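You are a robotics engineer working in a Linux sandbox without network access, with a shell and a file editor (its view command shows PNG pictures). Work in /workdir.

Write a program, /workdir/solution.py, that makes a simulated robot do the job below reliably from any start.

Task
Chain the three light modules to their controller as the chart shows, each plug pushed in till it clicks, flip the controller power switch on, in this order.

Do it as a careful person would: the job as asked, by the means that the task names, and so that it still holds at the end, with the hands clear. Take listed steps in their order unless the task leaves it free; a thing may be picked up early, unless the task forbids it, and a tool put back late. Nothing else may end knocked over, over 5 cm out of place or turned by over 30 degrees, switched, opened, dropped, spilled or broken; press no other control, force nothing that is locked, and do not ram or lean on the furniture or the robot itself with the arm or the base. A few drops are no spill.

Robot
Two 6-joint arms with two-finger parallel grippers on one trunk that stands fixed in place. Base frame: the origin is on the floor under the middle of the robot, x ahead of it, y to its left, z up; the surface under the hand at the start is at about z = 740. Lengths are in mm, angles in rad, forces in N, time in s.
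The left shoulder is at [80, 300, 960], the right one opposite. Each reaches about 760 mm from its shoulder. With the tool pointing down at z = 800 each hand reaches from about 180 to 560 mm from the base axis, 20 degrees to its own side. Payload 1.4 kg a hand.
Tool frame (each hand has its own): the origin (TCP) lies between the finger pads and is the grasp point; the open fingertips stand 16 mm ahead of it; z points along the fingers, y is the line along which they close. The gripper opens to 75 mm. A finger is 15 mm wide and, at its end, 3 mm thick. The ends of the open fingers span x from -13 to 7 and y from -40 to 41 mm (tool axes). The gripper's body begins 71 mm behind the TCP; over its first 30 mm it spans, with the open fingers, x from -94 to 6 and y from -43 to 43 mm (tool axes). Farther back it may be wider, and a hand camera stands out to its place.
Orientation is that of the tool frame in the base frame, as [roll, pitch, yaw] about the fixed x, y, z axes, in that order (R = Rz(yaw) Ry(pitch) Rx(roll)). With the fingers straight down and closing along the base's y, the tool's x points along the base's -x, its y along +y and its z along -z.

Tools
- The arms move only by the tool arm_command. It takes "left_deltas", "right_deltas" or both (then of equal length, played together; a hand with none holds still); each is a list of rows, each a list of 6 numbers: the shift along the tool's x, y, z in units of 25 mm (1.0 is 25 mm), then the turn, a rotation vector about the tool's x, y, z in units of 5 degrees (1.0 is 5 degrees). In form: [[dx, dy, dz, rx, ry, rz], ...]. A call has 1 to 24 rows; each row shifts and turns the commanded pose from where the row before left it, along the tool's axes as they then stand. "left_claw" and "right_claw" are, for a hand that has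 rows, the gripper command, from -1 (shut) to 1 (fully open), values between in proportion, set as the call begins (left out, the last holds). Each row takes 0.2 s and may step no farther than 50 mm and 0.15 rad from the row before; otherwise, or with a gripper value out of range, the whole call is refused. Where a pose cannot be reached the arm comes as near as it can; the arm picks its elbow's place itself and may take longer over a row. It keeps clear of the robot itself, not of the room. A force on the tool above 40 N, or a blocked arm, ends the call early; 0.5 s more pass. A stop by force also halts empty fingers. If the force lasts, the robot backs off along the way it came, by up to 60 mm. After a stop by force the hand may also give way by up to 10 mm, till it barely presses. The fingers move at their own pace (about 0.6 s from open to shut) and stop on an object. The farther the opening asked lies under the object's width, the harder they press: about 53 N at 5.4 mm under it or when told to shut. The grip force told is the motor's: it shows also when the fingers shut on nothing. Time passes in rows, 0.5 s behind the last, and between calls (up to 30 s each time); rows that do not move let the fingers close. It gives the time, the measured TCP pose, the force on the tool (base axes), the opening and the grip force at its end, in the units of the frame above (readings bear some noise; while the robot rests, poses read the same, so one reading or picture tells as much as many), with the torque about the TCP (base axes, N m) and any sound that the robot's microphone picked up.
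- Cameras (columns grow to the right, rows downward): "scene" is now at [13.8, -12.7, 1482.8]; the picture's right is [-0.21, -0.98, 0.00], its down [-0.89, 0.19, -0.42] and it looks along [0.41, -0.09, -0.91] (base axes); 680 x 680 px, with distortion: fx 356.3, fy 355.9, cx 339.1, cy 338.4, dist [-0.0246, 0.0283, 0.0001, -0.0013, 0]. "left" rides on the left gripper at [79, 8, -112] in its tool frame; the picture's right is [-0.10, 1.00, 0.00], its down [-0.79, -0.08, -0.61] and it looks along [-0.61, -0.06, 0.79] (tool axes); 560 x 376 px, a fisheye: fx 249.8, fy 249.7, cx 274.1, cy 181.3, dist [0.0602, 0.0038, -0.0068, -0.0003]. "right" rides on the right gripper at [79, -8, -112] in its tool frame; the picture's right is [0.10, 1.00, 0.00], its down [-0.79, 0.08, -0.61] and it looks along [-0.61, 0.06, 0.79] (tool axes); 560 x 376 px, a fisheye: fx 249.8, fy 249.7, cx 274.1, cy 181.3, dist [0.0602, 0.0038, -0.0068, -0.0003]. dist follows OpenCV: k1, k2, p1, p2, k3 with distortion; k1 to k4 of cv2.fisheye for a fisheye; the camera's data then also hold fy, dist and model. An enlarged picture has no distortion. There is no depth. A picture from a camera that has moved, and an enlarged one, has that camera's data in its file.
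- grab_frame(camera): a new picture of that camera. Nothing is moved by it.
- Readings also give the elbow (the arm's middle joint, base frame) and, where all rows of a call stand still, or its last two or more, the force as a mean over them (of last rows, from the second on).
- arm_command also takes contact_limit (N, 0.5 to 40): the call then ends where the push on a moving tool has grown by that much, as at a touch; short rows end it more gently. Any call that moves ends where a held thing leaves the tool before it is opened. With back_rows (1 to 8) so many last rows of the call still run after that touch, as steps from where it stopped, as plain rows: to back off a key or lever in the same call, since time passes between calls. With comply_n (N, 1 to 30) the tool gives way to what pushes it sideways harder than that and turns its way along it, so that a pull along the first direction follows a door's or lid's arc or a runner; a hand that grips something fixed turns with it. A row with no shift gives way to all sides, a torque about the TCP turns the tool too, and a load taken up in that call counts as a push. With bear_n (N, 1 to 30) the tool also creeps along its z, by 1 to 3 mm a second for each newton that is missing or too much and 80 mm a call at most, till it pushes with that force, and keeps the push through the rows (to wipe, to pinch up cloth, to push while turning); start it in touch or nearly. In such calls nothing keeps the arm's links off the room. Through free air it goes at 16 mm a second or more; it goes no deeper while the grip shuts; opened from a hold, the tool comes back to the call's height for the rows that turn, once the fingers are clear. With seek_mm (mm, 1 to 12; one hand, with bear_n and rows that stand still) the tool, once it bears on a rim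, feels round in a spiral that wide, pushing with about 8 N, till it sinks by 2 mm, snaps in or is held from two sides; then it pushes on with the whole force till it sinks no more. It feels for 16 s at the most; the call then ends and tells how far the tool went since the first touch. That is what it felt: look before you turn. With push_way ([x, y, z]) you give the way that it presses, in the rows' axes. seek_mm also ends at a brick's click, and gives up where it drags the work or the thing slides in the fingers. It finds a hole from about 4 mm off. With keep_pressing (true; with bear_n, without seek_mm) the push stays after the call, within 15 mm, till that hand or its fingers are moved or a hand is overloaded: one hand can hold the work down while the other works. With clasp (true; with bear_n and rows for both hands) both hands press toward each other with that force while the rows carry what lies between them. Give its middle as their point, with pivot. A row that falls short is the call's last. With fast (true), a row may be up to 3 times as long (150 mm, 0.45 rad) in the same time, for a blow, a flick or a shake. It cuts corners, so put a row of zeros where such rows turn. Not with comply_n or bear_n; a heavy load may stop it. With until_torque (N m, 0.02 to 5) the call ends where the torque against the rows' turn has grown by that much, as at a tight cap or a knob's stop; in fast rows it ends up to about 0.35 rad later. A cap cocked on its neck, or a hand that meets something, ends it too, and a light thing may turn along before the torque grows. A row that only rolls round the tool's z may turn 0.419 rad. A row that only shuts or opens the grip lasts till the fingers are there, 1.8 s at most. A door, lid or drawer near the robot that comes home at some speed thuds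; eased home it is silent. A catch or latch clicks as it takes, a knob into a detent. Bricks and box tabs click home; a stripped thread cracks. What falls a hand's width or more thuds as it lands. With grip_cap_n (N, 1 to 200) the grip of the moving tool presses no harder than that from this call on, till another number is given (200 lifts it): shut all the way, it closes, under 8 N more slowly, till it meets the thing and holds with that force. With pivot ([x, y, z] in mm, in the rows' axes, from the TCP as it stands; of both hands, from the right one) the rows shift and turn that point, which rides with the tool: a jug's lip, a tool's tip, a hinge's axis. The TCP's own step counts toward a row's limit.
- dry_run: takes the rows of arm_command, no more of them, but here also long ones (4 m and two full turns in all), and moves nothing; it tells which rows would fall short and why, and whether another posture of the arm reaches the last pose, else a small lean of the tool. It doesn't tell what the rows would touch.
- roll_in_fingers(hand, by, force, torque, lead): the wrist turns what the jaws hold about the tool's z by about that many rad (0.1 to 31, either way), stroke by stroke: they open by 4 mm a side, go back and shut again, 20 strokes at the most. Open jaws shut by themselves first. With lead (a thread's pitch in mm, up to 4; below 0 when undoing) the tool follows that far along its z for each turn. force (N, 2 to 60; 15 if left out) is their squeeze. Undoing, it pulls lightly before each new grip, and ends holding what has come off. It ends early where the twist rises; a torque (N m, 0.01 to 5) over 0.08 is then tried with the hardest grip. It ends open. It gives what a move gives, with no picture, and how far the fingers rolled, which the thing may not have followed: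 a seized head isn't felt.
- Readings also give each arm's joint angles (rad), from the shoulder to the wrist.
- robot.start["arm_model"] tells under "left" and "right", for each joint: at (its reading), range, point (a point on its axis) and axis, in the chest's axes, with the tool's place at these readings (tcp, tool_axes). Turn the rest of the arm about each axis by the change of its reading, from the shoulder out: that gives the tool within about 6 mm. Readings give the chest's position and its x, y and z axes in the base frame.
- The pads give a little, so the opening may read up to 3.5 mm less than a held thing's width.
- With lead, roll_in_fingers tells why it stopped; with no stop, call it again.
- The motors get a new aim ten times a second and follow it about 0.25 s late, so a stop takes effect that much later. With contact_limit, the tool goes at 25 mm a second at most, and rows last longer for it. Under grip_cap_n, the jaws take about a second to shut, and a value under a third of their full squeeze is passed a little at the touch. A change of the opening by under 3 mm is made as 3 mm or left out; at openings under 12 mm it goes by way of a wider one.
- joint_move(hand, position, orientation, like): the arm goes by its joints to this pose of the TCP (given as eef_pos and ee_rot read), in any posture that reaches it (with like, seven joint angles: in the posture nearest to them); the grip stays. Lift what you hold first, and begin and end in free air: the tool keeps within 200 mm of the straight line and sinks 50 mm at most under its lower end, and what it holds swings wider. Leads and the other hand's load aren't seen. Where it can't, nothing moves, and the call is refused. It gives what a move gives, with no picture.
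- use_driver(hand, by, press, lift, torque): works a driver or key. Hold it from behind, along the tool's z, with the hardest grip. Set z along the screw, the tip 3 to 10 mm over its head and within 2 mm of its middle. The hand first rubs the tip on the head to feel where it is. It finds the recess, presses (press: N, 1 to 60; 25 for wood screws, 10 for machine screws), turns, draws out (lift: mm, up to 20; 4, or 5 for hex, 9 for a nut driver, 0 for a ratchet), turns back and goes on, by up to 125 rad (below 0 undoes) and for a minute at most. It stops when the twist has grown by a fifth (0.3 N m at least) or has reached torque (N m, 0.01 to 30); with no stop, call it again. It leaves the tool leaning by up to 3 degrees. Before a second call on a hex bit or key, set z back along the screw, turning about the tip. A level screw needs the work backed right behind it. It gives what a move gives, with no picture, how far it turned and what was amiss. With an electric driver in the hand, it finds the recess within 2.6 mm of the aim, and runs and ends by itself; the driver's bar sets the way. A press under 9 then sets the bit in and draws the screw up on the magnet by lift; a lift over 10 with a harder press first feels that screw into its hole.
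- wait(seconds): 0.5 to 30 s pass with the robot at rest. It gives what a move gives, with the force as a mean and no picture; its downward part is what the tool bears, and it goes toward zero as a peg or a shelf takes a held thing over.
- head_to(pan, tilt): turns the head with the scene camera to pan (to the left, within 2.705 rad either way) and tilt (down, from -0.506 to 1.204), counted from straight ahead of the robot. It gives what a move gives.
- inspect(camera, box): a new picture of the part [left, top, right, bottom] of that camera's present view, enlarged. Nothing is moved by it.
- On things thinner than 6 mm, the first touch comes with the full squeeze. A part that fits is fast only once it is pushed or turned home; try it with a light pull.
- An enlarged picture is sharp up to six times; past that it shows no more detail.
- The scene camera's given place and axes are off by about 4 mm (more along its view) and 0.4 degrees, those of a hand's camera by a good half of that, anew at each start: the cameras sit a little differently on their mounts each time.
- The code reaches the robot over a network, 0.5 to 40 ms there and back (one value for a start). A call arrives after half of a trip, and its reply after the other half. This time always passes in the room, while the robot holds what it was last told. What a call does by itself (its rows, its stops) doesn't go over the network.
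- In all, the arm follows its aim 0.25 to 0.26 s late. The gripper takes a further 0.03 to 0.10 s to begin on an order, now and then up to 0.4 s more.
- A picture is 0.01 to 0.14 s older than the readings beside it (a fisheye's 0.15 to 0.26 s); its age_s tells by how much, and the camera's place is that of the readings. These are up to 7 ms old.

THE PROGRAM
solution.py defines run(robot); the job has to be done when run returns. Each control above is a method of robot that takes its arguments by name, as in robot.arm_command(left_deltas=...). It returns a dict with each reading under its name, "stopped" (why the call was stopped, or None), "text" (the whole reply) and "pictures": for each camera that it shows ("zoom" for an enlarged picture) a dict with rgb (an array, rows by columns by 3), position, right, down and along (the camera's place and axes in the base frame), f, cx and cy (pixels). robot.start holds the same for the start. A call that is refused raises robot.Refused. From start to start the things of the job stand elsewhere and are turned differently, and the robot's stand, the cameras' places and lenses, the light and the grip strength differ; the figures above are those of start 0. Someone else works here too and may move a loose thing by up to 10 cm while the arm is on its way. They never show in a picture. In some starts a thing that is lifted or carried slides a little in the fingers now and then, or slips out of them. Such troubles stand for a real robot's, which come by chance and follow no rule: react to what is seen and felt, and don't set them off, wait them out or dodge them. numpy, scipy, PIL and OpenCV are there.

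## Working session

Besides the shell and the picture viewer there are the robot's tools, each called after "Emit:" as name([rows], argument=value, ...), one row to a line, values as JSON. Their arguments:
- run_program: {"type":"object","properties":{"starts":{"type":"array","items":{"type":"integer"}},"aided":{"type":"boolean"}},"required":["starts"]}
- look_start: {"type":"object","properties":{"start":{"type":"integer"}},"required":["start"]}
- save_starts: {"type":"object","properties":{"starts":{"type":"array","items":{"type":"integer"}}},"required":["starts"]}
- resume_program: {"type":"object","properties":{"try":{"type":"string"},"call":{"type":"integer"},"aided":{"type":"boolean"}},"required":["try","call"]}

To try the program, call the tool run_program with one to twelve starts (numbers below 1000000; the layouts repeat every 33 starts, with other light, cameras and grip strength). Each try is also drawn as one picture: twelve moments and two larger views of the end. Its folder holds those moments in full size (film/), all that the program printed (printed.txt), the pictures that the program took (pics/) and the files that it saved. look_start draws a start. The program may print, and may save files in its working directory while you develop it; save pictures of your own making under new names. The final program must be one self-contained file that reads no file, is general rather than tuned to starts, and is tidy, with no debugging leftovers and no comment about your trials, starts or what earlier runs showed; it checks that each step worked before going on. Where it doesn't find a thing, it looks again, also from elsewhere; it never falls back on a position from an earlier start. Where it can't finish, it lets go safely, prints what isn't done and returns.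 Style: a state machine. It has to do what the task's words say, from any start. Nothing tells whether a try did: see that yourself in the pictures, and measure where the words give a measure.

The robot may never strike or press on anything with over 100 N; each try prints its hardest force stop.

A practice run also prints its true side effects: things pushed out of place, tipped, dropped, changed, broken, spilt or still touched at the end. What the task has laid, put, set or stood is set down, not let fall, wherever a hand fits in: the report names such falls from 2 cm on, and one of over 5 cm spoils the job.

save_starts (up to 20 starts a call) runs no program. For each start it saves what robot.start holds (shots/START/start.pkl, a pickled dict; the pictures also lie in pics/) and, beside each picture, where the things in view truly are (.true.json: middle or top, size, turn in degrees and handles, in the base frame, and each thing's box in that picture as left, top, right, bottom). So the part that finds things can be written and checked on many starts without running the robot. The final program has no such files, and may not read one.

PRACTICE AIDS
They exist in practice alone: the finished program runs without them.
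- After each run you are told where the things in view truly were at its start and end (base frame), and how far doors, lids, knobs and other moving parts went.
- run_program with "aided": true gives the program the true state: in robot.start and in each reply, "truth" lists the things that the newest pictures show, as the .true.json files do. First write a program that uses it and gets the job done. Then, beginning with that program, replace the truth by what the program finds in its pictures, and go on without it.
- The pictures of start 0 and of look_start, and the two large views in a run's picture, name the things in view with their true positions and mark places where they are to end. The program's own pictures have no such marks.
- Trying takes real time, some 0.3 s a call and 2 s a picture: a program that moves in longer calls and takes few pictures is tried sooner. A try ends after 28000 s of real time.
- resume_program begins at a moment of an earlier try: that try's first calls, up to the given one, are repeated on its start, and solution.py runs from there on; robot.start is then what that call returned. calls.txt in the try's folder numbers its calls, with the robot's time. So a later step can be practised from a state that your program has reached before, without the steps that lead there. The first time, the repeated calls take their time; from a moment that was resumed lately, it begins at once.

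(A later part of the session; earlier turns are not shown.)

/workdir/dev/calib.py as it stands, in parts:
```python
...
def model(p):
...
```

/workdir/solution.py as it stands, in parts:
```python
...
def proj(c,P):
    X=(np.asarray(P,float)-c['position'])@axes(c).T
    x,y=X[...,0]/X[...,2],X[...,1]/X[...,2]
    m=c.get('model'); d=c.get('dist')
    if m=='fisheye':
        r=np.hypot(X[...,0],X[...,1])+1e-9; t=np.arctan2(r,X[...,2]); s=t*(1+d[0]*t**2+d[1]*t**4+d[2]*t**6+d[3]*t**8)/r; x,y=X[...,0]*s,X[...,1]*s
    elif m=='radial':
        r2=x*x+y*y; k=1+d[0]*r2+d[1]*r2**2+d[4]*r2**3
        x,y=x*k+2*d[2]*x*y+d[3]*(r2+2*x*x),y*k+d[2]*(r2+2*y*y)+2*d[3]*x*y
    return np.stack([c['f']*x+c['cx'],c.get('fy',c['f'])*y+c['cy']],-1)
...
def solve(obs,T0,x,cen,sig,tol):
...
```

View /workdir/v/m.png

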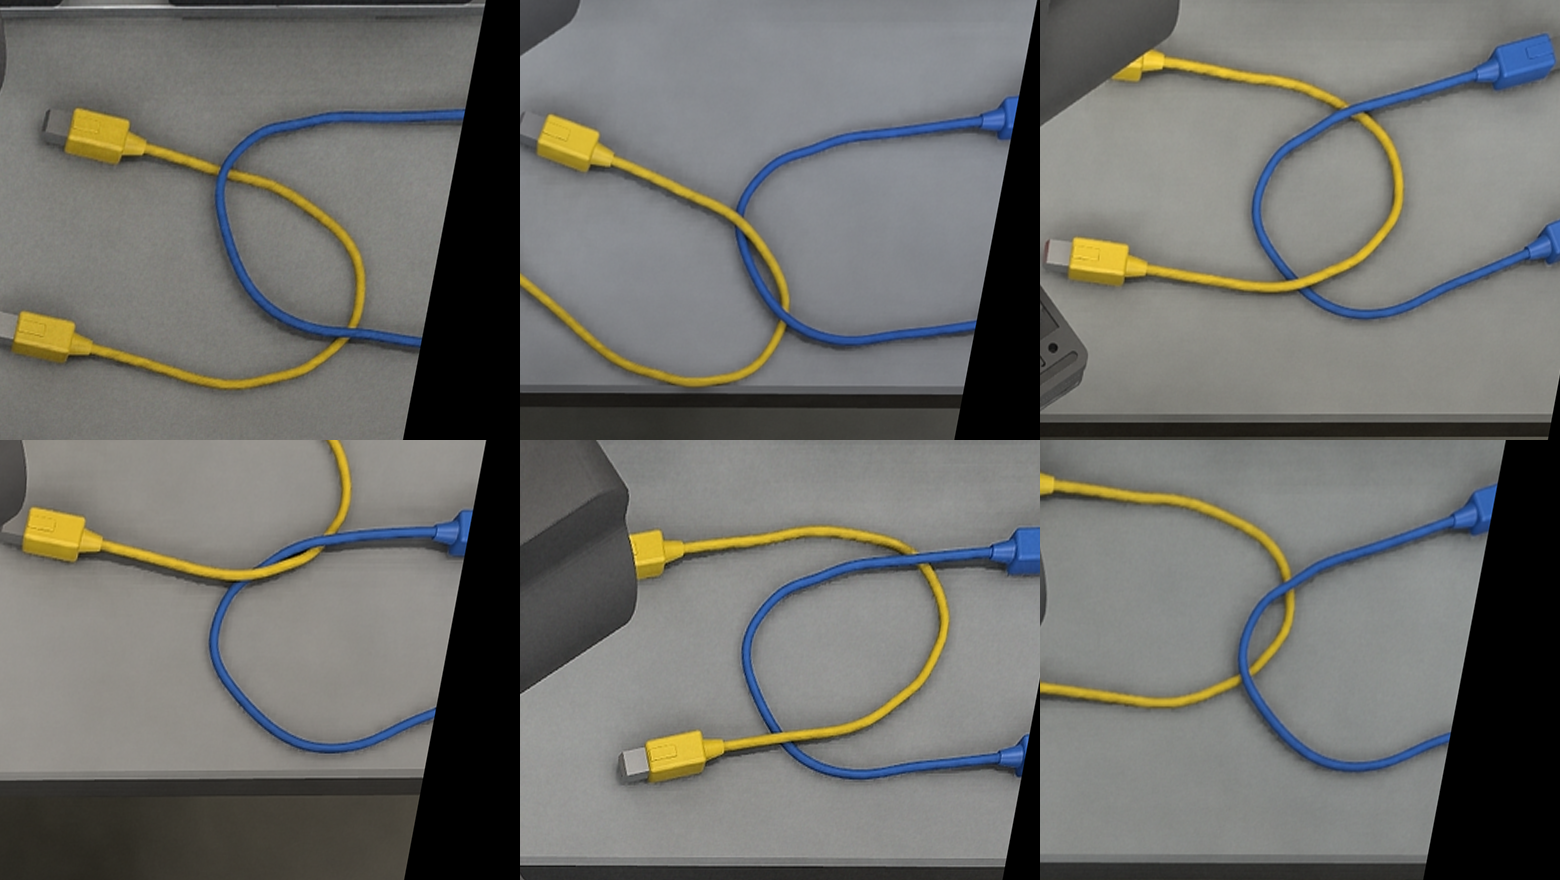

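```bash
cd /workdir
mkdir -p src && cat > src/a_geom.py <<'E'
"""Chains three light modules to their controller with three patch leads, then switches the controller on.

Lengths are in mm, angles in rad (degrees where a name says so), forces in N. Poses are 4 x 4 matrices.
Plug frame: origin in the middle of the body, x toward the tip, z toward the latch.
Rail frame: origin in the mouth of the LINE socket, x into the sockets, z up.
"""
import itertools

import cv2
import numpy as np
from scipy import ndimage, sparse
from scipy.sparse.csgraph import dijkstra
from scipy.spatial.transform import Rotation


# ---------------------------------------------------------------- geometry

def rotation(vector):
    return Rotation.from_rotvec(vector).as_matrix()


def rotvec(matrix):
    return Rotation.from_matrix(matrix[:3, :3]).as_rotvec()


def frame(axes, origin=(0, 0, 0)):
    pose = np.eye(4)
    pose[:3, :3], pose[:3, 3] = axes, origin
    return pose


def shift(x=0.0, y=0.0, z=0.0):
    return frame(np.eye(3), (x, y, z))


def turn(axis, degrees):
    return frame(rotation(np.eye(3)["xyz".index(axis)] * np.radians(degrees)))


def inverse(pose):
    return frame(pose[:3, :3].T, -pose[:3, :3].T @ pose[:3, 3])


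def apply(pose, points):
    return np.asarray(points, float) @ pose[:3, :3].T + pose[:3, 3]


def nudged(pose, twist, centre):
    """The pose turned about the centre by twist[:3] and shifted by twist[3:]."""
    axes = rotation(twist[:3])
    return frame(axes, centre - axes @ centre + twist[3:]) @ pose


def between(a, b, part):
    return frame(a[:3, :3] @ rotation(part * rotvec(inverse(a) @ b)), a[:3, 3] + part * (b[:3, 3] - a[:3, 3]))


def norm(vectors):
    return np.linalg.norm(vectors, axis=-1)


def unit(vectors):
    return vectors / np.maximum(norm(vectors), 1e-9)[..., None]


def bearing(vector):
    return np.degrees(np.arctan2(vector[1], vector[0]))


def wrap(degrees):
    return (degrees + 180) % 360 - 180


def cuboid(xs, ys, zs):
    return np.array(list(itertools.product(xs, ys, zs)), float)


def tool(heading, lean):
    """Tool axes with the fingers down, leaning toward the heading (both in degrees) and closing across it."""
    return turn("z", heading) @ turn("y", 180 - lean)


class Setback(Exception):
    """A step did not work out; the bench has to be looked at anew."""


# ---------------------------------------------------------------- pictures

class Picture:
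    def __init__(self, data):
        self.data = data
        self.rgb = data["rgb"]
        self.place = np.array(data["position"], float)
        self.axes = np.array([data["right"], data["down"], data["along"]], float)
        self.focal = np.array([data["f"], data.get("fy", data["f"])], float)
        self.centre = np.array([data["cx"], data["cy"]], float)
        self.size = np.array(self.rgb.shape[1::-1])

    def moved(self, motion):
        right, down, along = self.axes @ motion[:3, :3].T
        return Picture(dict(self.data, position=apply(motion, self.place), right=right, down=down, along=along))

    def project(self, points):
        seen = (np.asarray(points, float) - self.place) @ self.axes.T
        flat, k = seen[..., :2] / np.maximum(seen[..., 2:], 1e-3), self.data.get("dist")
        radius = norm(flat)[..., None] + 1e-9
        if self.data.get("model") == "fisheye":
            angle = np.arctan(radius)
            flat = flat / radius * angle * np.polyval([*k[3::-1], 1], angle ** 2)
        elif k is not None:
            flat = flat * np.polyval([k[1], k[0], 1], radius ** 2)
        return flat * self.focal + self.centre

    def ray(self, pixels):
        """Viewing directions of pixels of an enlarged picture."""
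        flat = (np.asarray(pixels, float) - self.centre) / self.focal
        return unit(np.concatenate([flat, np.ones_like(flat[..., :1])], -1) @ self.axes)

    def on_plane(self, pixels, plane):
        """Where the pixels' rays meet the xy plane of a frame."""
        rays, up = self.ray(pixels), plane[:3, 2]
        return self.place + rays * (((plane[:3, 3] - self.place) @ up) / (rays @ up))[..., None]

    def holds(self, pixels, margin=0):
        return ((pixels >= margin) & (pixels <= self.size - 1 - margin)).all(-1)

    def box(self, points):
        """The square part of this view that holds the points."""
        pixels = self.project(points)
        half = min(np.ptp(pixels, axis=0).max() / 2, self.size.min() / 2 - 1)
        middle = np.clip((pixels.max(0) + pixels.min(0)) / 2, half, self.size - 1 - half)
        return [int(round(v)) for v in np.r_[middle - half, middle + half]]

    def box_round(self, point, half):
        return self.box(point + half * np.array([[1, 0], [-1, 0], [0, 1], [0, -1]]) @ self.axes[:2])


def colour_mask(rgb, colour):
    r, g, b = np.moveaxis(cv2.GaussianBlur(rgb.astype(np.float32), (0, 0), 0.7), -1, 0)
    if colour == "yellow":
        return (np.minimum(r, g) - b > 0.35 * g + 8) & (g > 0.62 * r) & (g < 1.2 * r)
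    if colour == "red":
        return r - np.maximum(g, b) > 0.38 * r + 8
    return (b - r > 0.38 * b + 8) & (b > 1.1 * g)


def colour_strength(rgb, colour):
    weights = {"yellow": (0.5, 0.5, -1), "red": (1, -0.5, -0.5), "blue": (-0.5, -0.5, 1), "grey": (1 / 3,) * 3}
    return cv2.GaussianBlur(rgb.astype(np.float32) @ np.float32(weights[colour]), (0, 0), 0.7)


def blobs(mask, least, most=np.inf):
    """Middles (column, row) of the mask's patches of a fitting area, the largest first."""
    _, _, stats, middles = cv2.connectedComponentsWithStats(mask.astype(np.uint8))
    areas = stats[1:, cv2.CC_STAT_AREA]
    return [middles[1 + i] for i in np.argsort(-areas) if least <= areas[i] <= most]


def disc(diameter):
    return cv2.getStructuringElement(cv2.MORPH_ELLIPSE, (diameter, diameter))


def rising_edges(image, pixels, normals, reach, floor):
    """The steepest rise of the image along each normal, and whether there is one."""
    step = max(0.25, reach / 24)
    offsets = np.arange(-reach - 1, reach + 1.01, step)
    lines = pixels[:, None] + normals[:, None] * offsets[:, None]
    values = ndimage.map_coordinates(image, [lines[..., 1], lines[..., 0]], order=1, mode="nearest")
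    slopes = ndimage.gaussian_filter1d(values, max(0.5, step) / step, axis=1, order=1, mode="nearest") / step
    best = np.clip((slopes * (1 - 0.3 * (offsets / (reach + 1)) ** 2)).argmax(1), 1, len(offsets) - 2)
    before, peak, after = (slopes[np.arange(len(best)), best + i] for i in (-1, 0, 1))
    offset = offsets[best] + step * np.clip((before - after) / 2 / np.minimum(before - 2 * peak + after, -1e-9), -1, 1)
    found = pixels + normals * offset[:, None]
    inside = ((found > 2) & (found < np.array(image.shape[::-1]) - 3)).all(1)
    return found, (peak > floor) & (abs(offset) < reach) & inside


def fit_edges(views, guess, centre, spread, reaches, twist=None):
    """Fits a model's edges to pictures. Each view is (picture, image, edges), where edges(picture, pose) gives
    model points and the directions in which the image rises there. Gives the pose and the share that fits."""
    twist = np.zeros(6) if twist is None else twist
    prior = np.diag(1 / np.repeat(spread, 3) ** 2)
    for reach in reaches:
        pose, matches, total = nudged(guess, twist, centre), [], 0
        for picture, image, edges in views:
            points, normals = edges(picture, pose)
            pixels = picture.project(apply(pose, points))
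            found, ok = rising_edges(image, pixels, normals, reach, 4)
            matches.append((picture, points[ok], found[ok], normals[ok]))
            total += picture.holds(pixels).sum()
        for _ in range(6):
            pose, matrix, vector, fitting = nudged(guess, twist, centre), prior.copy(), -prior @ twist, 0
            for picture, points, found, normals in matches:
                world = apply(pose, points)
                pixels = picture.project(world)
                slope = np.stack([((picture.project(world + e) - pixels) * normals).sum(1) * 100
                                  for e in np.eye(3) / 100], 1)
                jacobian = np.c_[np.cross(world - centre - twist[3:], slope), slope]
                miss = ((found - pixels) * normals).sum(1)
                weight = 1 / (1 + (miss / (0.4 * reach)) ** 2) ** 2 / (0.4 * reach) ** 2
                matrix += jacobian.T @ (jacobian * weight[:, None])
                vector += jacobian.T @ (weight * miss)
                fitting += (abs(miss) < 0.8).sum()
            twist = twist + np.linalg.solve(matrix, vector)
    return nudged(guess, twist, centre), fitting / max(total, 1)


E
cat > src/b_parts.py <<'E'
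# ---------------------------------------------------------------- the plugs

def rounded_box(half, radius):
    arc = np.linspace(0, np.pi / 2, 4)
    octant = [[np.cos(u) * np.cos(v), np.sin(u) * np.cos(v), np.sin(v)] for v in arc[:-1] for u in arc] + [[0, 0, 1]]
    return ((np.array(half) - radius + radius * np.array(octant)) * cuboid(*[(-1, 1)] * 3)[:, None]).reshape(-1, 3)


def cone(*rings):
    angles = np.arange(24) * np.pi / 12
    return np.array([[x, radius * np.cos(a), radius * np.sin(a)] for x, radius in rings for a in angles])


BODY = rounded_box((14, 8, 7), 1.95)
BOOT = cone((-14, 5.12), (-24.1, 3.13))
LATCH = cuboid((0, 12.9), (-2.85, 2.85), (5, 7.64))
CORD_END = cone((-24.1, 2.5), (-45, 4.5))
TIP = 27.0              # from the middle of the body to the end of the metal tip
HOME_DEPTH = 12.9       # how far the tip is in its socket after the click
CORD_RADIUS = 2.3
COLOURS = ("yellow", "blue", "red")


def hull(pixels):
    return cv2.convexHull(pixels.astype(np.float32), returnPoints=False).ravel()


def sides(polygon):
    """The sides of a convex polygon and their outward normals."""
    side = np.roll(polygon, -1, 0) - polygon
    normals = unit(side[:, ::-1] * [1, -1])
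    return side, normals * np.sign(((polygon - polygon.mean(0)) * normals).sum(1))[:, None]


def plug_edges(picture, pose):
    """Points on the plug's coloured outline, with inward normals."""
    parts = []
    for solid in (BODY, BOOT, LATCH, CORD_END):
        pixels = picture.project(apply(pose, solid))
        order = hull(pixels)
        parts.append((solid[order], pixels[order], *sides(pixels[order])))
    points, normals = [], []
    for k, (solid, polygon, side, outward) in enumerate(parts[:3]):
        length = np.r_[0, np.cumsum(norm(side))]
        along = np.arange(1.5, length[-1], 3)
        i = np.searchsorted(length, along) - 1
        part = ((along - length[i]) / norm(side)[i])[:, None]
        pixels, keep = polygon[i] + part * side[i], np.ones(len(i), bool)
        for _, other, _, other_outward in parts[:k] + parts[k + 1:]:
            keep &= ((pixels[:, None] - other) * other_outward).sum(2).max(1) > 1
        points.append((solid[i] * (1 - part) + np.roll(solid, -1, 0)[i] * part)[keep])
        normals.append(-outward[i][keep])
    return np.vstack(points), np.vstack(normals)


def centre_on_plug(picture, colour, guess, reach):
    """The guess shifted across the view, by up to reach, onto the best fitting coloured patch."""
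    pixels = picture.project(apply(guess, BODY))
    corner = np.floor(pixels.min(0) - 0.12 * np.ptp(pixels, axis=0))
    template = np.full(np.ceil(1.24 * np.ptp(pixels, axis=0)).astype(int)[::-1] + 1, -0.5, np.float32)
    cv2.fillConvexPoly(template, np.round(pixels[hull(pixels)] - corner).astype(np.int32), 1)
    distance, pad = norm(guess[:3, 3] - picture.place), max(template.shape)
    score = cv2.matchTemplate(np.pad(colour_mask(picture.rgb, colour).astype(np.float32), pad), template, cv2.TM_CCORR)
    moves = np.moveaxis(np.indices(score.shape)[::-1], 0, -1) - pad - corner
    score[norm(moves) > reach * picture.focal[0] / distance] = -1
    move = moves[np.unravel_index(score.argmax(), score.shape)]
    return frame(guess[:3, :3], picture.place + distance * picture.ray(picture.project(guess[:3, 3]) + move))


def fit_plug(picture, colour, guess, reach, spread=(0.1, 10)):
    guess = centre_on_plug(picture, colour, guess, reach)
    view = (picture, colour_strength(picture.rgb, colour), plug_edges)
    return fit_edges([view], guess, guess[:3, 3], spread, (12, 8, 5, 3, 2, 2))


# ---------------------------------------------------------------- the rail

LINKS = ((0, -115), (-205, -315), (-405, -515))     # y of the sockets LINE - A IN, A OUT - B IN, B OUT - C IN
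LABELS = (-160, -360, -560)                         # y of the yellow labels A, B and C
LABEL_Z = 5.9
BENCH_Z = -36.0
BENCH_EDGE = -226.0
SWITCH = np.array([49.0, 60.0, 45.0])
BENCH_HEIGHT = 740.0


def rail_model():
    """Points on the edges of the sockets and labels, and the direction in which it gets brighter there."""
    sockets = [*itertools.chain(*LINKS), -605]
    rectangles = ([(y, 0, 6.53, 4.55, 1) for y in sockets] + [(y, 0, 10.6, 8.69, -1) for y in sockets[1:]]
                  + [(y, LABEL_Z, 13.07, 15.15, -1) for y in LABELS])
    rows = []
    for (y, z, wide, high, outward), side in itertools.product(rectangles, (-1, 1)):
        rows += [[0, y + side * wide, z + a, 0, side * outward, 0] for a in np.linspace(1 - high, high - 1, int(high * 1.3))]
        rows += [[0, y + a, z + side * high, 0, 0, side * outward] for a in np.linspace(1 - wide, wide - 1, int(wide * 1.3))]
    return np.hsplit(np.array(rows, float), 2)


RAIL_POINTS, RAIL_RISES = rail_model()


def rail_edges(picture, pose):
    pixels = picture.project(apply(pose, RAIL_POINTS))
    along = picture.project(apply(pose, RAIL_POINTS + np.cross(RAIL_RISES, [0.5, 0, 0]))) - pixels
    across = picture.project(apply(pose, RAIL_POINTS + RAIL_RISES / 2)) - pixels
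    normals = unit(along[:, ::-1] * [1, -1])
    return RAIL_POINTS, normals * np.sign((across * normals).sum(1))[:, None]


def search_rail(picture, guess, centre, reach):
    """The twist about the centre, across the view by up to reach, that lays the rail's edges best on the picture."""
    span = int(reach * picture.focal[0] / norm(centre - picture.place))
    grey, pad = cv2.GaussianBlur(colour_strength(picture.rgb, "grey"), (0, 0), 2.4), 2 * span + 1
    slopes = np.stack([np.pad(cv2.Sobel(grey, -1, *order) / 8, pad) for order in ((1, 0), (0, 1))], -1)
    sight, trials = unit(centre - picture.place), []
    for roll, farther in itertools.product(np.radians([-6, -4, -2, 0, 2, 4, 6]), (-10, 0, 10)):
        twist = np.r_[sight * roll, sight * farther]
        pose = nudged(guess, twist, centre)
        points, normals = rail_edges(picture, pose)
        pixels = picture.project(apply(pose, points))
        near, score = picture.holds(pixels, -span), np.zeros((span + 1, span + 1))
        for (u, v), normal in zip(np.round(pixels[near][::2]).astype(int) + pad, normals[near][::2]):
            score += np.clip(slopes[v - span:v + span + 1:2, u - span:u + span + 1:2] @ normal, -4, 4)
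        trials.append((score.max(), twist, 2 * np.array(np.unravel_index(score.argmax(), score.shape))[::-1] - span))
    _, twist, move = max(trials, key=lambda trial: trial[0])
    point = centre + twist[3:]
    twist[3:] = picture.place + norm(point - picture.place) * picture.ray(picture.project(point) + move) - centre
    return twist


def fit_rail(pictures, guess, centre, spread, reach=0):
    twist = search_rail(pictures[0], guess, centre, reach) if reach else None
    views = [(picture, colour_strength(picture.rgb, "grey"), rail_edges) for picture in pictures]
    return fit_edges(views, guess, centre, spread, (5, 4, 3, 2, 2), twist)


# ---------------------------------------------------------------- the bench from above

class TopView:
    """Pictures drawn onto the xy plane of a frame, one pixel a millimetre: rows run along x, columns along y."""

    def __init__(self, pictures, plane, xs, ys):
        self.plane, self.corner = plane, np.array([xs[0], ys[0]], float)
        grid = np.stack(np.meshgrid(np.arange(*xs), np.arange(*ys), [0], indexing="ij"), -1)[:, :, 0]
        self.rgb = np.zeros(grid.shape, np.uint8)
        for picture in pictures:
            pixels = picture.project(apply(plane, grid)).astype(np.float32)
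            seen = picture.holds(pixels)
            self.rgb[seen] = cv2.remap(picture.rgb, pixels, None, cv2.INTER_LINEAR)[seen]

    def blobs(self, mask, least, most=np.inf):
        return [middle[::-1] + self.corner for middle in blobs(mask, least, most)]

    def sample(self, image, points):
        cells = np.moveaxis(np.asarray(points)[..., :2] - self.corner, -1, 0)
        return ndimage.map_coordinates(image.astype(np.float32), cells, order=1, mode="nearest")


def find_rail(pictures):
    """The rail's pose from its three labels, or None."""
    height = BENCH_HEIGHT - BENCH_Z
    view = TopView(pictures, shift(z=height + LABEL_Z), (300, 750), (-750, 550))
    yellow = cv2.morphologyEx(colour_mask(view.rgb, "yellow").astype(np.uint8), cv2.MORPH_CLOSE, disc(11))
    trials = []
    for a, b, c in itertools.permutations(view.blobs(cv2.morphologyEx(yellow, cv2.MORPH_OPEN, disc(9)), 200, 1100), 3):
        heading = bearing(a - c) - 90
        if abs(norm(a - c) - (LABELS[0] - LABELS[2])) < 20 and norm(a + c - 2 * b) < 16 and abs(heading) < 30:
            middle = np.r_[(a + b + c) / 3, height]
            trials.append(fit_rail(pictures, shift(*middle) @ turn("z", heading) @ shift(y=-LABELS[1]), middle, (0.002, 2)))
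    rail, share = max(trials, key=lambda trial: trial[1], default=(None, 0))
    return rail if share > 0.35 else None


class Lead:
    """A lead as a top view shows it: plugs as (x, y, heading in degrees) and the cord's line, in the rail frame."""

    def __init__(self, view, colour):
        self.view, self.colour = view, colour
        self.mask = colour_mask(view.rgb, colour)
        bodies = cv2.morphologyEx(self.mask.astype(np.uint8), cv2.MORPH_OPEN, disc(11))
        self.plugs = [np.r_[middle, self.heading(middle)] for middle in view.blobs(bodies, 150)]

    def heading(self, middle):
        angles = np.radians(np.arange(0, 360, 2))
        rays = middle - np.c_[np.cos(angles), np.sin(angles)][:, None] * np.arange(10, 36)[:, None]
        cover = ndimage.gaussian_filter1d(self.view.sample(self.mask, rays).mean(1), 2, mode="wrap")
        return wrap(np.degrees(angles[cover.argmax()]))

    def cord(self, start, end):
        """The cord's line between two points, a point each millimetre; it bridges what other things hide."""
        cost = 1 + 60 * (1 - cv2.GaussianBlur(self.mask.astype(np.float32), (0, 0), 1.5)) ** 4
        index = np.arange(cost.size).reshape(cost.shape)
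        pairs = [(index[:-1], index[1:], 1), (index[:, :-1], index[:, 1:], 1),
                 (index[:-1, :-1], index[1:, 1:], 2 ** 0.5), (index[:-1, 1:], index[1:, :-1], 2 ** 0.5)]
        a, b, length = (np.concatenate([np.broadcast_to(pair[i], pair[0].shape).ravel() for pair in pairs]) for i in range(3))
        graph = sparse.csr_matrix((length * (cost.flat[a] + cost.flat[b]), (a, b)), (cost.size, cost.size))
        first, last = (index[tuple(np.clip(np.round(p[:2] - self.view.corner), 0, np.array(cost.shape) - 1).astype(int))]
                       for p in (start, end))
        _, previous = dijkstra(graph, directed=False, indices=last, return_predecessors=True)
        path = [first]
        while path[-1] != last:
            path.append(previous[path[-1]])
        line = ndimage.gaussian_filter1d(np.c_[np.unravel_index(path, cost.shape)] + self.view.corner, 3, axis=0, mode="nearest")
        along = np.r_[0, np.cumsum(norm(np.diff(line, axis=0)))]
        return np.stack([np.interp(np.arange(along[-1] + 1), along, line[:, i]) for i in range(2)], 1)


E
cat > src/c_arm.py <<'E'
# ---------------------------------------------------------------- the arms

STIFFNESS = np.array([80, 80, 80, 10, 10, 10]) * 1000.0     # of the joints, N mm / rad
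PARK = np.array([-1.1, 0.2, 1.85, 1.1, 1.57, 0.0])          # joint angles that leave the bench in plain view
ELBOW_LEAST = 0.5
FULL_OPENING = 75.0


class Kinematics:
    def __init__(self, model, chest):
        self.used = [i for i, axis in enumerate(model["axis"]) if np.any(axis)]
        self.rest = np.array(model["at"], float)[self.used]
        self.points = apply(chest, np.array(model["point"])[self.used])
        self.axes = unit(np.array(model["axis"], float)[self.used]) @ chest[:3, :3].T
        self.low, self.high = np.array(model["range"], float)[self.used].T
        self.low[2] = ELBOW_LEAST
        self.tool = chest @ frame(Rotation.from_matrix(np.transpose(model["tool_axes"])).as_matrix(), model["tcp"])

    def forward(self, joints):
        """The tool's pose and its Jacobian (shift, then turn)."""
        pose, axes, points = np.eye(4), [], []
        for point, axis, turned in zip(self.points, self.axes, rotation(self.axes * (joints - self.rest)[:, None])):
            axes.append(pose[:3, :3] @ axis)
            points.append(apply(pose, point))
            pose = pose @ frame(turned, point - turned @ point)
        pose = pose @ self.tool
        return pose, np.c_[np.cross(axes, pose[:3, 3] - points), axes].T

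    def inverse(self, goal, joints):
        for _ in range(30):
            pose, jacobian = self.forward(joints)
            miss = np.r_[goal[:3, 3] - pose[:3, 3], rotvec(goal[:3, :3] @ pose[:3, :3].T)]
            if norm(miss[:3]) < 1e-2 and norm(miss[3:]) < 1e-4:
                return joints
            step = np.linalg.lstsq(jacobian, miss, rcond=None)[0]
            joints = joints + step * min(1, 0.5 / abs(step).max())
        return None

    def room(self, joints):
        """How far the joints are from their nearest limit."""
        return -1.0 if joints is None else np.minimum(joints - self.low, self.high - joints).min()

    def posture(self, goal):
        """Joint angles for the pose, with the elbow up, or None."""
        wrist = apply(goal, apply(inverse(self.tool), self.points[3])) - self.points[0]
        if norm(wrist) > 640:
            return None
        joints = np.array([np.radians(bearing(wrist)) * np.sign(self.axes[0, 2]), 0.7, 1.4, 0.8, 1.57, 0])
        joints[5] = np.radians(bearing(inverse(self.forward(joints)[0])[:3, :3] @ goal[:3, 0])) * np.sign(self.axes[5] @ self.tool[:3, 2])
        return self.inverse(goal, joints)

    def room_along(self, poses):
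        """The least room of the joints along a path; below zero where it cannot be followed."""
        joints, least = self.posture(poses[0]), np.inf
        for pose in poses:
            joints = joints if self.room(joints) < 0 else self.inverse(pose, joints)
            least = min(least, self.room(joints))
        return least


class Hand:
    def __init__(self, robot, side):
        self.robot, self.side, self.reply = robot, side, robot.start
        chest = frame(Rotation.from_matrix(np.transpose(robot.start["chest axes"])).as_matrix(), robot.start["chest position"])
        self.arm = Kinematics(robot.start["arm_model"][side], chest)
        self.aim = self.pose
        self.camera = Picture(robot.start["pictures"][side]).moved(inverse(self.pose))
        self.parked = False

    def reading(self, name):
        return self.reply[f"{self.side}_{name}"]

    @property
    def pose(self):
        return frame(Rotation.from_euler("xyz", self.reading("ee_rot")).as_matrix(), self.reading("eef_pos"))

    @property
    def joints(self):
        return np.array(self.reading("joint angles"), float)[self.arm.used]

    def heard(self):
        return " ".join(line for line in self.reply["text"].splitlines() if line.startswith("heard"))

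    def follow(self, poses, opening=None):
        """Sends the aim through the poses, one a row. Gives False if the arm was stopped or fell short."""
        self.parked = False
        claw = {} if opening is None else {f"{self.side}_claw": 2 * opening / FULL_OPENING - 1}
        for first in range(0, len(poses), 24):
            rows = []
            for pose in poses[first:first + 24]:
                step, self.aim = inverse(self.aim) @ pose, pose
                rows.append(np.r_[step[:3, 3] / 25, np.degrees(rotvec(step)) / 5].tolist())
            self.reply = self.robot.arm_command(**{f"{self.side}_deltas": rows}, **claw)
            if self.reply["stopped"] or "out of reach" in self.reply["text"]:
                self.aim = self.pose
                return False
        return True

    @staticmethod
    def rows(path, step):
        """Poses along path(0..1), no farther apart than the step and a row's largest turn."""
        count = 1
        while True:
            poses = [path(part) for part in np.linspace(0, 1, count + 1)]
            steps = [inverse(a) @ b for a, b in zip(poses, poses[1:])]
            excess = max(max(norm(s[:3, 3]) / step, norm(rotvec(s)) / 0.14) for s in steps)
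            if excess <= 1:
                return poses[1:]
            count = int(np.ceil(count * excess))

    def line(self, *goals, step=30, opening=None):
        poses = [self.aim]
        for goal in goals:
            start = poses[-1]
            poses += self.rows(lambda part: between(start, goal, part), step)
        return self.follow(poses[1:], opening)

    def swing(self, joints, step=45, opening=None):
        """Goes by the joints to a posture."""
        start = self.arm.inverse(self.aim, self.joints)
        start = self.joints if start is None else start
        path = lambda part: self.arm.forward(start + (joints - start) * (1 - np.cos(np.pi * part)) / 2)[0]
        return self.follow(self.rows(path, step), opening)

    def correct(self, goal, step=5):
        """Moves the aim by what the measured pose lacks of the goal."""
        return self.line(goal @ inverse(self.pose) @ self.aim, step=step)

    def set_opening(self, opening):
        self.follow([self.aim] * 3, opening)

    def look(self, point, half):
        box = self.camera.moved(self.pose).box_round(point, half)
        return Picture(self.robot.inspect(camera=self.side, box=box)["pictures"]["zoom"])


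E
python3 - <<'E'
import pickle
s=pickle.load(open('/workdir/shots/14/start.pkl','rb'));print(list(s.keys()));print({k:(v if k!='rgb' else 0) for k,v in s['pictures']['scene'].items()})
L=pickle.load(open('/workdir/runs/014_start1/out.pkl','rb'));print({k:(v if k!='rgb' else 0) for k,v in L[1]['pic'].items()})
E
cat > dev/t11.py <<'E'
import pickle
def run(robot):
    log=[]
    for h in ('left','right'):
        a=Hand(robot,h); a.swing(PARK)
    robot.head_to(pan=0,tilt=1.05)
    r=robot.grab_frame(camera='scene'); cam=Picture(r['pictures']['scene']); log.append(dict(pic=cam.data,truth=r['truth']))
    for y in (300,-80,-460):
        r=robot.inspect(camera='scene',box=cam.box(cuboid((260,640),(y-210,y+210),(740,)))); log.append(dict(pic=r['pictures']['zoom']))
    r=robot.inspect(camera='scene',box=cam.box(cuboid((750,850),(-400,200),(740,1010)))); log.append(dict(pic=r['pictures']['zoom']))
    pickle.dump(log,open('out.pkl','wb'))
E
cat src/[abc]_*.py dev/t11.py > solution.py
```

```text
['stopped', 'text', 'clock', 'left_eef_pos', 'left_ee_rot', 'left_force', 'left_wrist_torque', 'left_opening', 'left_grip_force', 'left_joint angles', 'left_elbow', 'right_eef_pos', 'right_ee_rot', 'right_force', 'right_wrist_torque', 'right_opening', 'right_grip_force', 'right_joint angles', 'right_elbow', 'chest position', 'chest axes', 'head pan, tilt', 'pictures', 'arm_model']
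{'position': array([  21.8,   -5.3, 1489.2]), 'right': array([-0.0787, -0.9969,  0.    ]), 'down': array([-0.8582,  0.0677, -0.5089]), 'along': array([ 0.5073, -0.04  , -0.8608]), 'f': 265.2, 'cx': 339.1, 'cy': 338.4, 'fy': 264.8, 'dist': array([-0.0246,  0.0283,  0.0001, -0.0013,  0.    ]), 'model': 'radial', 'age_s': 0.113, 'rgb': 0}
{'position': array([ 2.1000e+01, -1.0000e-01,  1.4883e+03]), 'right': array([-0.0016, -1.    ,  0.    ]), 'down': array([-0.8675,  0.0014, -0.4975]), 'along': array([ 4.975e-01, -8.000e-04, -8.675e-01]), 'f': 1189.4, 'cx': 795.1, 'cy': 315.3, 'age_s': 0.096, 'rgb': 0}
```

Emit:
run_program(starts=[0,13,19,21,26,30], aided=true)

```text
start 0: the program ran to its end; ended at 8 s after 8 calls; force stops 0; side effects: none; picture: runs/015_start0/film.png
truly, at the start (base frame, mm): yellow patch lead middle [371.0, -136.0, 743.0]; yellow plug middle [326.0, -40.0, 747.0], turned -3.0 degrees; yellow plug middle [426.0, -45.0, 747.0], turned -3.0 degrees; blue patch lead middle [409.0, -346.0, 743.0]; blue plug middle [426.0, -451.0, 747.0], turned 161.0 degrees; blue plug middle [331.0, -418.0, 747.0], turned 161.0 degrees; red patch lead middle [336.0, 43.0, 743.0]; red plug middle [335.0, 149.0, 747.0], turned -27.0 degrees; red plug middle [423.0, 103.0, 747.0], turned -27.0 degrees; controller power switch middle [555.0, 220.0, 819.0], turned to -7.0 degrees (shut -7.0, open 7.0); wiring chart middle [758.0, -177.0, 873.0], turned -87.0 degrees
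truly, at the end (base frame, mm): yellow patch lead middle [371.0, -136.0, 743.0]; yellow plug middle [326.0, -40.0, 747.0], turned -3.0 degrees; yellow plug middle [426.0, -45.0, 747.0], turned -3.0 degrees; blue patch lead middle [409.0, -346.0, 743.0]; blue plug middle [426.0, -451.0, 747.0], turned 161.0 degrees; blue plug middle [331.0, -418.0, 747.0], turned 161.0 degrees; red patch lead middle [336.0, 43.0, 743.0]; red plug middle [335.0, 149.0, 747.0], turned -27.0 degrees; red plug middle [423.0, 103.0, 747.0], turned -27.0 degrees; controller power switch middle [555.0, 220.0, 819.0], turned to -7.0 degrees (shut -7.0, open 7.0)
truly, parts that move: controller power switch turns from -7 (shut) to 7 (open) degrees: -7 at the start, -7 to -7 on the way, -7 at the end

start 13: the program ran to its end; ended at 8 s after 8 calls; force stops 0; side effects: none; picture: runs/015_start13/film.png
truly, at the start (base frame, mm): yellow patch lead middle [329.0, -143.0, 744.0]; yellow plug middle [353.0, -39.0, 747.0], turned -36.0 degrees; yellow plug middle [403.0, -87.0, 747.0], turned -21.0 degrees; blue patch lead middle [358.0, -229.0, 744.0]; blue plug middle [417.0, -321.0, 747.0], turned -175.0 degrees; blue plug middle [315.0, -322.0, 747.0], turned -173.0 degrees; red patch lead middle [413.0, 2.0, 749.0]; red plug middle [364.0, 47.0, 747.0], turned 16.0 degrees; red plug middle [460.0, 74.0, 747.0], turned 16.0 degrees; controller power switch middle [555.0, 170.0, 819.0], turned to -7.0 degrees (shut -7.0, open 7.0)
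truly, at the end (base frame, mm): yellow patch lead middle [329.0, -143.0, 744.0]; yellow plug middle [353.0, -39.0, 747.0], turned -36.0 degrees; yellow plug middle [403.0, -87.0, 747.0], turned -21.0 degrees; blue patch lead middle [358.0, -229.0, 744.0]; blue plug middle [417.0, -321.0, 747.0], turned -175.0 degrees; blue plug middle [315.0, -322.0, 747.0], turned -173.0 degrees; red patch lead middle [413.0, 2.0, 749.0]; red plug middle [364.0, 47.0, 747.0], turned 16.0 degrees; red plug middle [460.0, 74.0, 747.0], turned 16.0 degrees; controller power switch middle [555.0, 170.0, 819.0], turned to -7.0 degrees (shut -7.0, open 7.0)
truly, parts that move: controller power switch turns from -7 (shut) to 7 (open) degrees: -7 at the start, -7 to -7 on the way, -7 at the end

start 19: the program ran to its end; ended at 8 s after 8 calls; force stops 0; side effects: none; picture: runs/015_start19/film.png
truly, at the start (base frame, mm): yellow patch lead middle [400.0, -184.0, 743.0]; yellow plug middle [372.0, -81.0, 747.0], turned -13.0 degrees; yellow plug middle [470.0, -104.0, 747.0], turned -13.0 degrees; blue patch lead middle [444.0, -332.0, 743.0]; blue plug middle [465.0, -436.0, 747.0], turned 163.0 degrees; blue plug middle [369.0, -407.0, 747.0], turned 163.0 degrees; red patch lead middle [352.0, 158.0, 743.0]; red plug middle [342.0, 263.0, 747.0], turned -22.0 degrees; red plug middle [434.0, 225.0, 747.0], turned -22.0 degrees; controller power switch middle [555.0, 220.0, 819.0], turned to -7.0 degrees (shut -7.0, open 7.0); wiring chart middle [804.0, -148.0, 873.0], turned -75.0 degrees
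truly, at the end (base frame, mm): yellow patch lead middle [400.0, -184.0, 743.0]; yellow plug middle [372.0, -81.0, 747.0], turned -13.0 degrees; yellow plug middle [470.0, -104.0, 747.0], turned -13.0 degrees; blue patch lead middle [444.0, -332.0, 743.0]; blue plug middle [465.0, -436.0, 747.0], turned 163.0 degrees; blue plug middle [369.0, -407.0, 747.0], turned 163.0 degrees; red patch lead middle [352.0, 158.0, 743.0]; red plug middle [342.0, 263.0, 747.0], turned -22.0 degrees; red plug middle [434.0, 225.0, 747.0], turned -22.0 degrees; controller power switch middle [555.0, 220.0, 819.0], turned to -7.0 degrees (shut -7.0, open 7.0)
truly, parts that move: controller power switch turns from -7 (shut) to 7 (open) degrees: -7 at the start, -7 to -7 on the way, -7 at the end

start 21: the program ran to its end; ended at 8 s after 8 calls; force stops 0; side effects: none; picture: runs/015_start21/film.png
truly, at the start (base frame, mm): yellow patch lead middle [476.0, -207.0, 745.0]; yellow plug middle [447.0, -114.0, 748.0], turned -14.0 degrees; yellow plug middle [527.0, -114.0, 747.0], turned -2.0 degrees; blue patch lead middle [392.0, -251.0, 744.0]; blue plug middle [445.0, -328.0, 748.0], turned -180.0 degrees; blue plug middle [379.0, -355.0, 747.0], turned -158.0 degrees; red patch lead middle [445.0, 0.0, 743.0]; red plug middle [417.0, 103.0, 747.0], turned -13.0 degrees; red plug middle [515.0, 80.0, 747.0], turned -13.0 degrees; controller power switch middle [605.0, 170.0, 819.0], turned to -7.0 degrees (shut -7.0, open 7.0)
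truly, at the end (base frame, mm): yellow patch lead middle [476.0, -207.0, 745.0]; yellow plug middle [447.0, -114.0, 748.0], turned -14.0 degrees; yellow plug middle [527.0, -114.0, 747.0], turned -2.0 degrees; blue patch lead middle [392.0, -251.0, 744.0]; blue plug middle [445.0, -328.0, 748.0], turned -180.0 degrees; blue plug middle [379.0, -355.0, 747.0], turned -158.0 degrees; red patch lead middle [445.0, 0.0, 743.0]; red plug middle [417.0, 103.0, 747.0], turned -13.0 degrees; red plug middle [515.0, 80.0, 747.0], turned -13.0 degrees; controller power switch middle [605.0, 170.0, 819.0], turned to -7.0 degrees (shut -7.0, open 7.0)
truly, parts that move: controller power switch turns from -7 (shut) to 7 (open) degrees: -7 at the start, -7 to -7 on the way, -7 at the end

start 26: the program ran to its end; ended at 8 s after 8 calls; force stops 0; side effects: none; picture: runs/015_start26/film.png
truly, at the start (base frame, mm): yellow patch lead middle [365.0, -67.0, 743.0]; yellow plug middle [343.0, 37.0, 747.0], turned -16.0 degrees; yellow plug middle [439.0, 9.0, 747.0], turned -16.0 degrees; blue patch lead middle [419.0, -283.0, 743.0]; blue plug middle [449.0, -385.0, 747.0], turned 168.0 degrees; blue plug middle [351.0, -364.0, 747.0], turned 168.0 degrees; red patch lead middle [410.0, 59.0, 743.0]; red plug middle [370.0, 149.0, 747.0], turned 0.0 degrees; red plug middle [470.0, 149.0, 747.0], turned 0.0 degrees; controller power switch middle [555.0, 220.0, 819.0], turned to -7.0 degrees (shut -7.0, open 7.0); wiring chart middle [775.0, -56.0, 873.0], turned -102.0 degrees
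truly, at the end (base frame, mm): yellow patch lead middle [365.0, -67.0, 743.0]; yellow plug middle [343.0, 37.0, 747.0], turned -16.0 degrees; yellow plug middle [439.0, 9.0, 747.0], turned -16.0 degrees; blue patch lead middle [419.0, -283.0, 743.0]; blue plug middle [449.0, -385.0, 747.0], turned 168.0 degrees; blue plug middle [351.0, -364.0, 747.0], turned 168.0 degrees; red patch lead middle [410.0, 59.0, 743.0]; red plug middle [370.0, 149.0, 747.0], turned 0.0 degrees; red plug middle [470.0, 149.0, 747.0], turned 0.0 degrees; controller power switch middle [555.0, 220.0, 819.0], turned to -7.0 degrees (shut -7.0, open 7.0)
truly, parts that move: controller power switch turns from -7 (shut) to 7 (open) degrees: -7 at the start, -7 to -7 on the way, -7 at the end

start 30: the program ran to its end; ended at 8 s after 8 calls; force stops 0; side effects: none; picture: runs/015_start30/film.png
truly, at the start (base frame, mm): yellow patch lead middle [408.0, -200.0, 743.0]; yellow plug middle [334.0, -123.0, 747.0], turned 16.0 degrees; yellow plug middle [430.0, -96.0, 747.0], turned 16.0 degrees; blue patch lead middle [424.0, -447.0, 743.0]; blue plug middle [425.0, -553.0, 747.0], turned 152.0 degrees; blue plug middle [336.0, -506.0, 747.0], turned 152.0 degrees; red patch lead middle [405.0, 133.0, 743.0]; red plug middle [375.0, 234.0, 747.0], turned -11.0 degrees; red plug middle [473.0, 215.0, 747.0], turned -11.0 degrees; controller power switch middle [555.0, 120.0, 819.0], turned to -7.0 degrees (shut -7.0, open 7.0)
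truly, at the end (base frame, mm): yellow patch lead middle [408.0, -200.0, 743.0]; yellow plug middle [334.0, -123.0, 747.0], turned 16.0 degrees; yellow plug middle [430.0, -96.0, 747.0], turned 16.0 degrees; blue patch lead middle [424.0, -447.0, 743.0]; blue plug middle [425.0, -553.0, 747.0], turned 152.0 degrees; blue plug middle [336.0, -506.0, 747.0], turned 152.0 degrees; red patch lead middle [405.0, 133.0, 743.0]; red plug middle [375.0, 234.0, 747.0], turned -11.0 degrees; red plug middle [473.0, 215.0, 747.0], turned -11.0 degrees; controller power switch middle [555.0, 120.0, 819.0], turned to -7.0 degrees (shut -7.0, open 7.0)
truly, parts that move: controller power switch turns from -7 (shut) to 7 (open) degrees: -7 at the start, -7 to -7 on the way, -7 at the end
```

```bash
cd /workdir && cat > dev/o2.py <<'E'
import glob,pickle,time
for f in sorted(glob.glob('src/[abc]_*.py')): exec(open(f).read())
np.set_printoptions(precision=1,suppress=True,linewidth=200)
ims=[]
for d in sorted(glob.glob('runs/015_*')):
    L=pickle.load(open(d+'/out.pkl','rb')); P=[Picture(l['pic']) for l in L[1:4]]; t=time.time()
    rail=find_rail(P); tr=L[0]['truth']; sw=[t for t in tr if 'switch' in t['name']][0]['centre']
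    print(d,apply(rail,SWITCH)-sw,np.degrees(rotvec(rail)),time.time()-t)
    v=TopView(P,rail@shift(z=BENCH_Z+7),(-270,0),(-740,300)); im=v.rgb.copy()
    for c in COLOURS:
        t=time.time();l=Lead(v,c); im[l.mask]=im[l.mask]//2
        for p in l.plugs:
            w=apply(rail,[p[0],p[1],0]); tt=min([t for t in tr if t['name']==c+' plug'],key=lambda t:norm(np.array(t['centre'][:2])-w[:2]))
            print('  ',c,w[:2]-tt['centre'][:2],wrap(p[2]-tt['yaw']-90).round(),end='')
        if len(l.plugs)==2:
            line=l.cord(*l.plugs); print(' len',len(line),round(time.time()-t,2))
            for p in line[::4]: cv2.circle(im,tuple((p-v.corner)[::-1].round().astype(int)),1,(255,255,255),-1)
    ims.append(im[::-1,::-1])
cv2.imwrite('v/m.png',np.vstack(ims)[...,::-1])
E
python3 dev/o2.py
```

```text
runs/015_start0 [-1.2 -0.5  1.6] [-0.2 -0.1  0. ] 0.30083298683166504
   yellow [ 0.4 -5. ] -1.0   yellow [ 0.7 -3.9] -3.0 len 337 0.12
   blue [0.8 2.9] 1.0   blue [1.2 3. ] 1.0 len 342 0.11
   red [-0.6 -3.3] -1.0   red [-1.4 -3.6] -1.0 len 343 0.1
runs/015_start13 [-3.7 -5.1 -5.8] [-0.1  0.1 -0.2] 0.2347874641418457
   yellow [-4.7 -8. ] -1.0   yellow [-4.8 -7. ] -2.0 len 342 0.1
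   blue [-4.8 -2.2] 1.0   blue [-4.  -1.2] 3.0 len 342 0.1
   red [-1.4 -7.7] -2.0   red [-1.5 -8. ] 0.0 len 230 0.11
runs/015_start19 [-0.6  3.2  5.7] [0.1 0.  0.1] 0.2295682430267334
   yellow [ 0.5 -0.2] -1.0   yellow [ 0.6 -1.6] -1.0 len 338 0.1
   blue [2.9 6.5] 1.0   blue [2.9 6.1] 1.0 len 344 0.09
   red [-0.1  1. ] -2.0   red [-0.7  0.7] -2.0 len 346 0.11
runs/015_start21 [-0.   0.1  6.4] [-0.2 -0.1  0.4] 0.2495279312133789
   yellow [ 3.6 -5. ] -2.0   yellow [ 2.5 -4.8] 0.0 len 333 0.11
   blue [5.2 2.2] -2.0   blue [3.9 1.5] 2.0 len 347 0.1
   red [ 1.1 -3.5] -1.0   red [ 1.5 -4.6] -1.0 len 342 0.1
runs/015_start26 [-2.2 -1.3 -5.5] [-0.   0.2  0.2] 0.23692059516906738
   yellow [-1.  -4.8] -2.0   yellow [-1.2 -6. ] -2.0 len 339 0.11
   blue [1.9 1.4] 2.0   blue [2.  0.1] 2.0 len 344 0.1
   red [-0.6 -5.4] 0.0   red [-0.6 -5.2] -2.0 len 339 0.1
runs/015_start30 [-0.5 -2.6 -0.3] [-0.1  0.1 -0.3] 0.2353813648223877
   yellow [ 1.5 -6. ] -2.0   yellow [ 1.2 -5.1] -2.0 len 333 0.11
   blue [-1.9  1.2] 2.0   blue [-1.2  0.9] 2.0 len 344 0.1
   red [ 0.4 -6.2] -1.0   red [ 1.1 -3.8] -1.0 len 343 0.12
```

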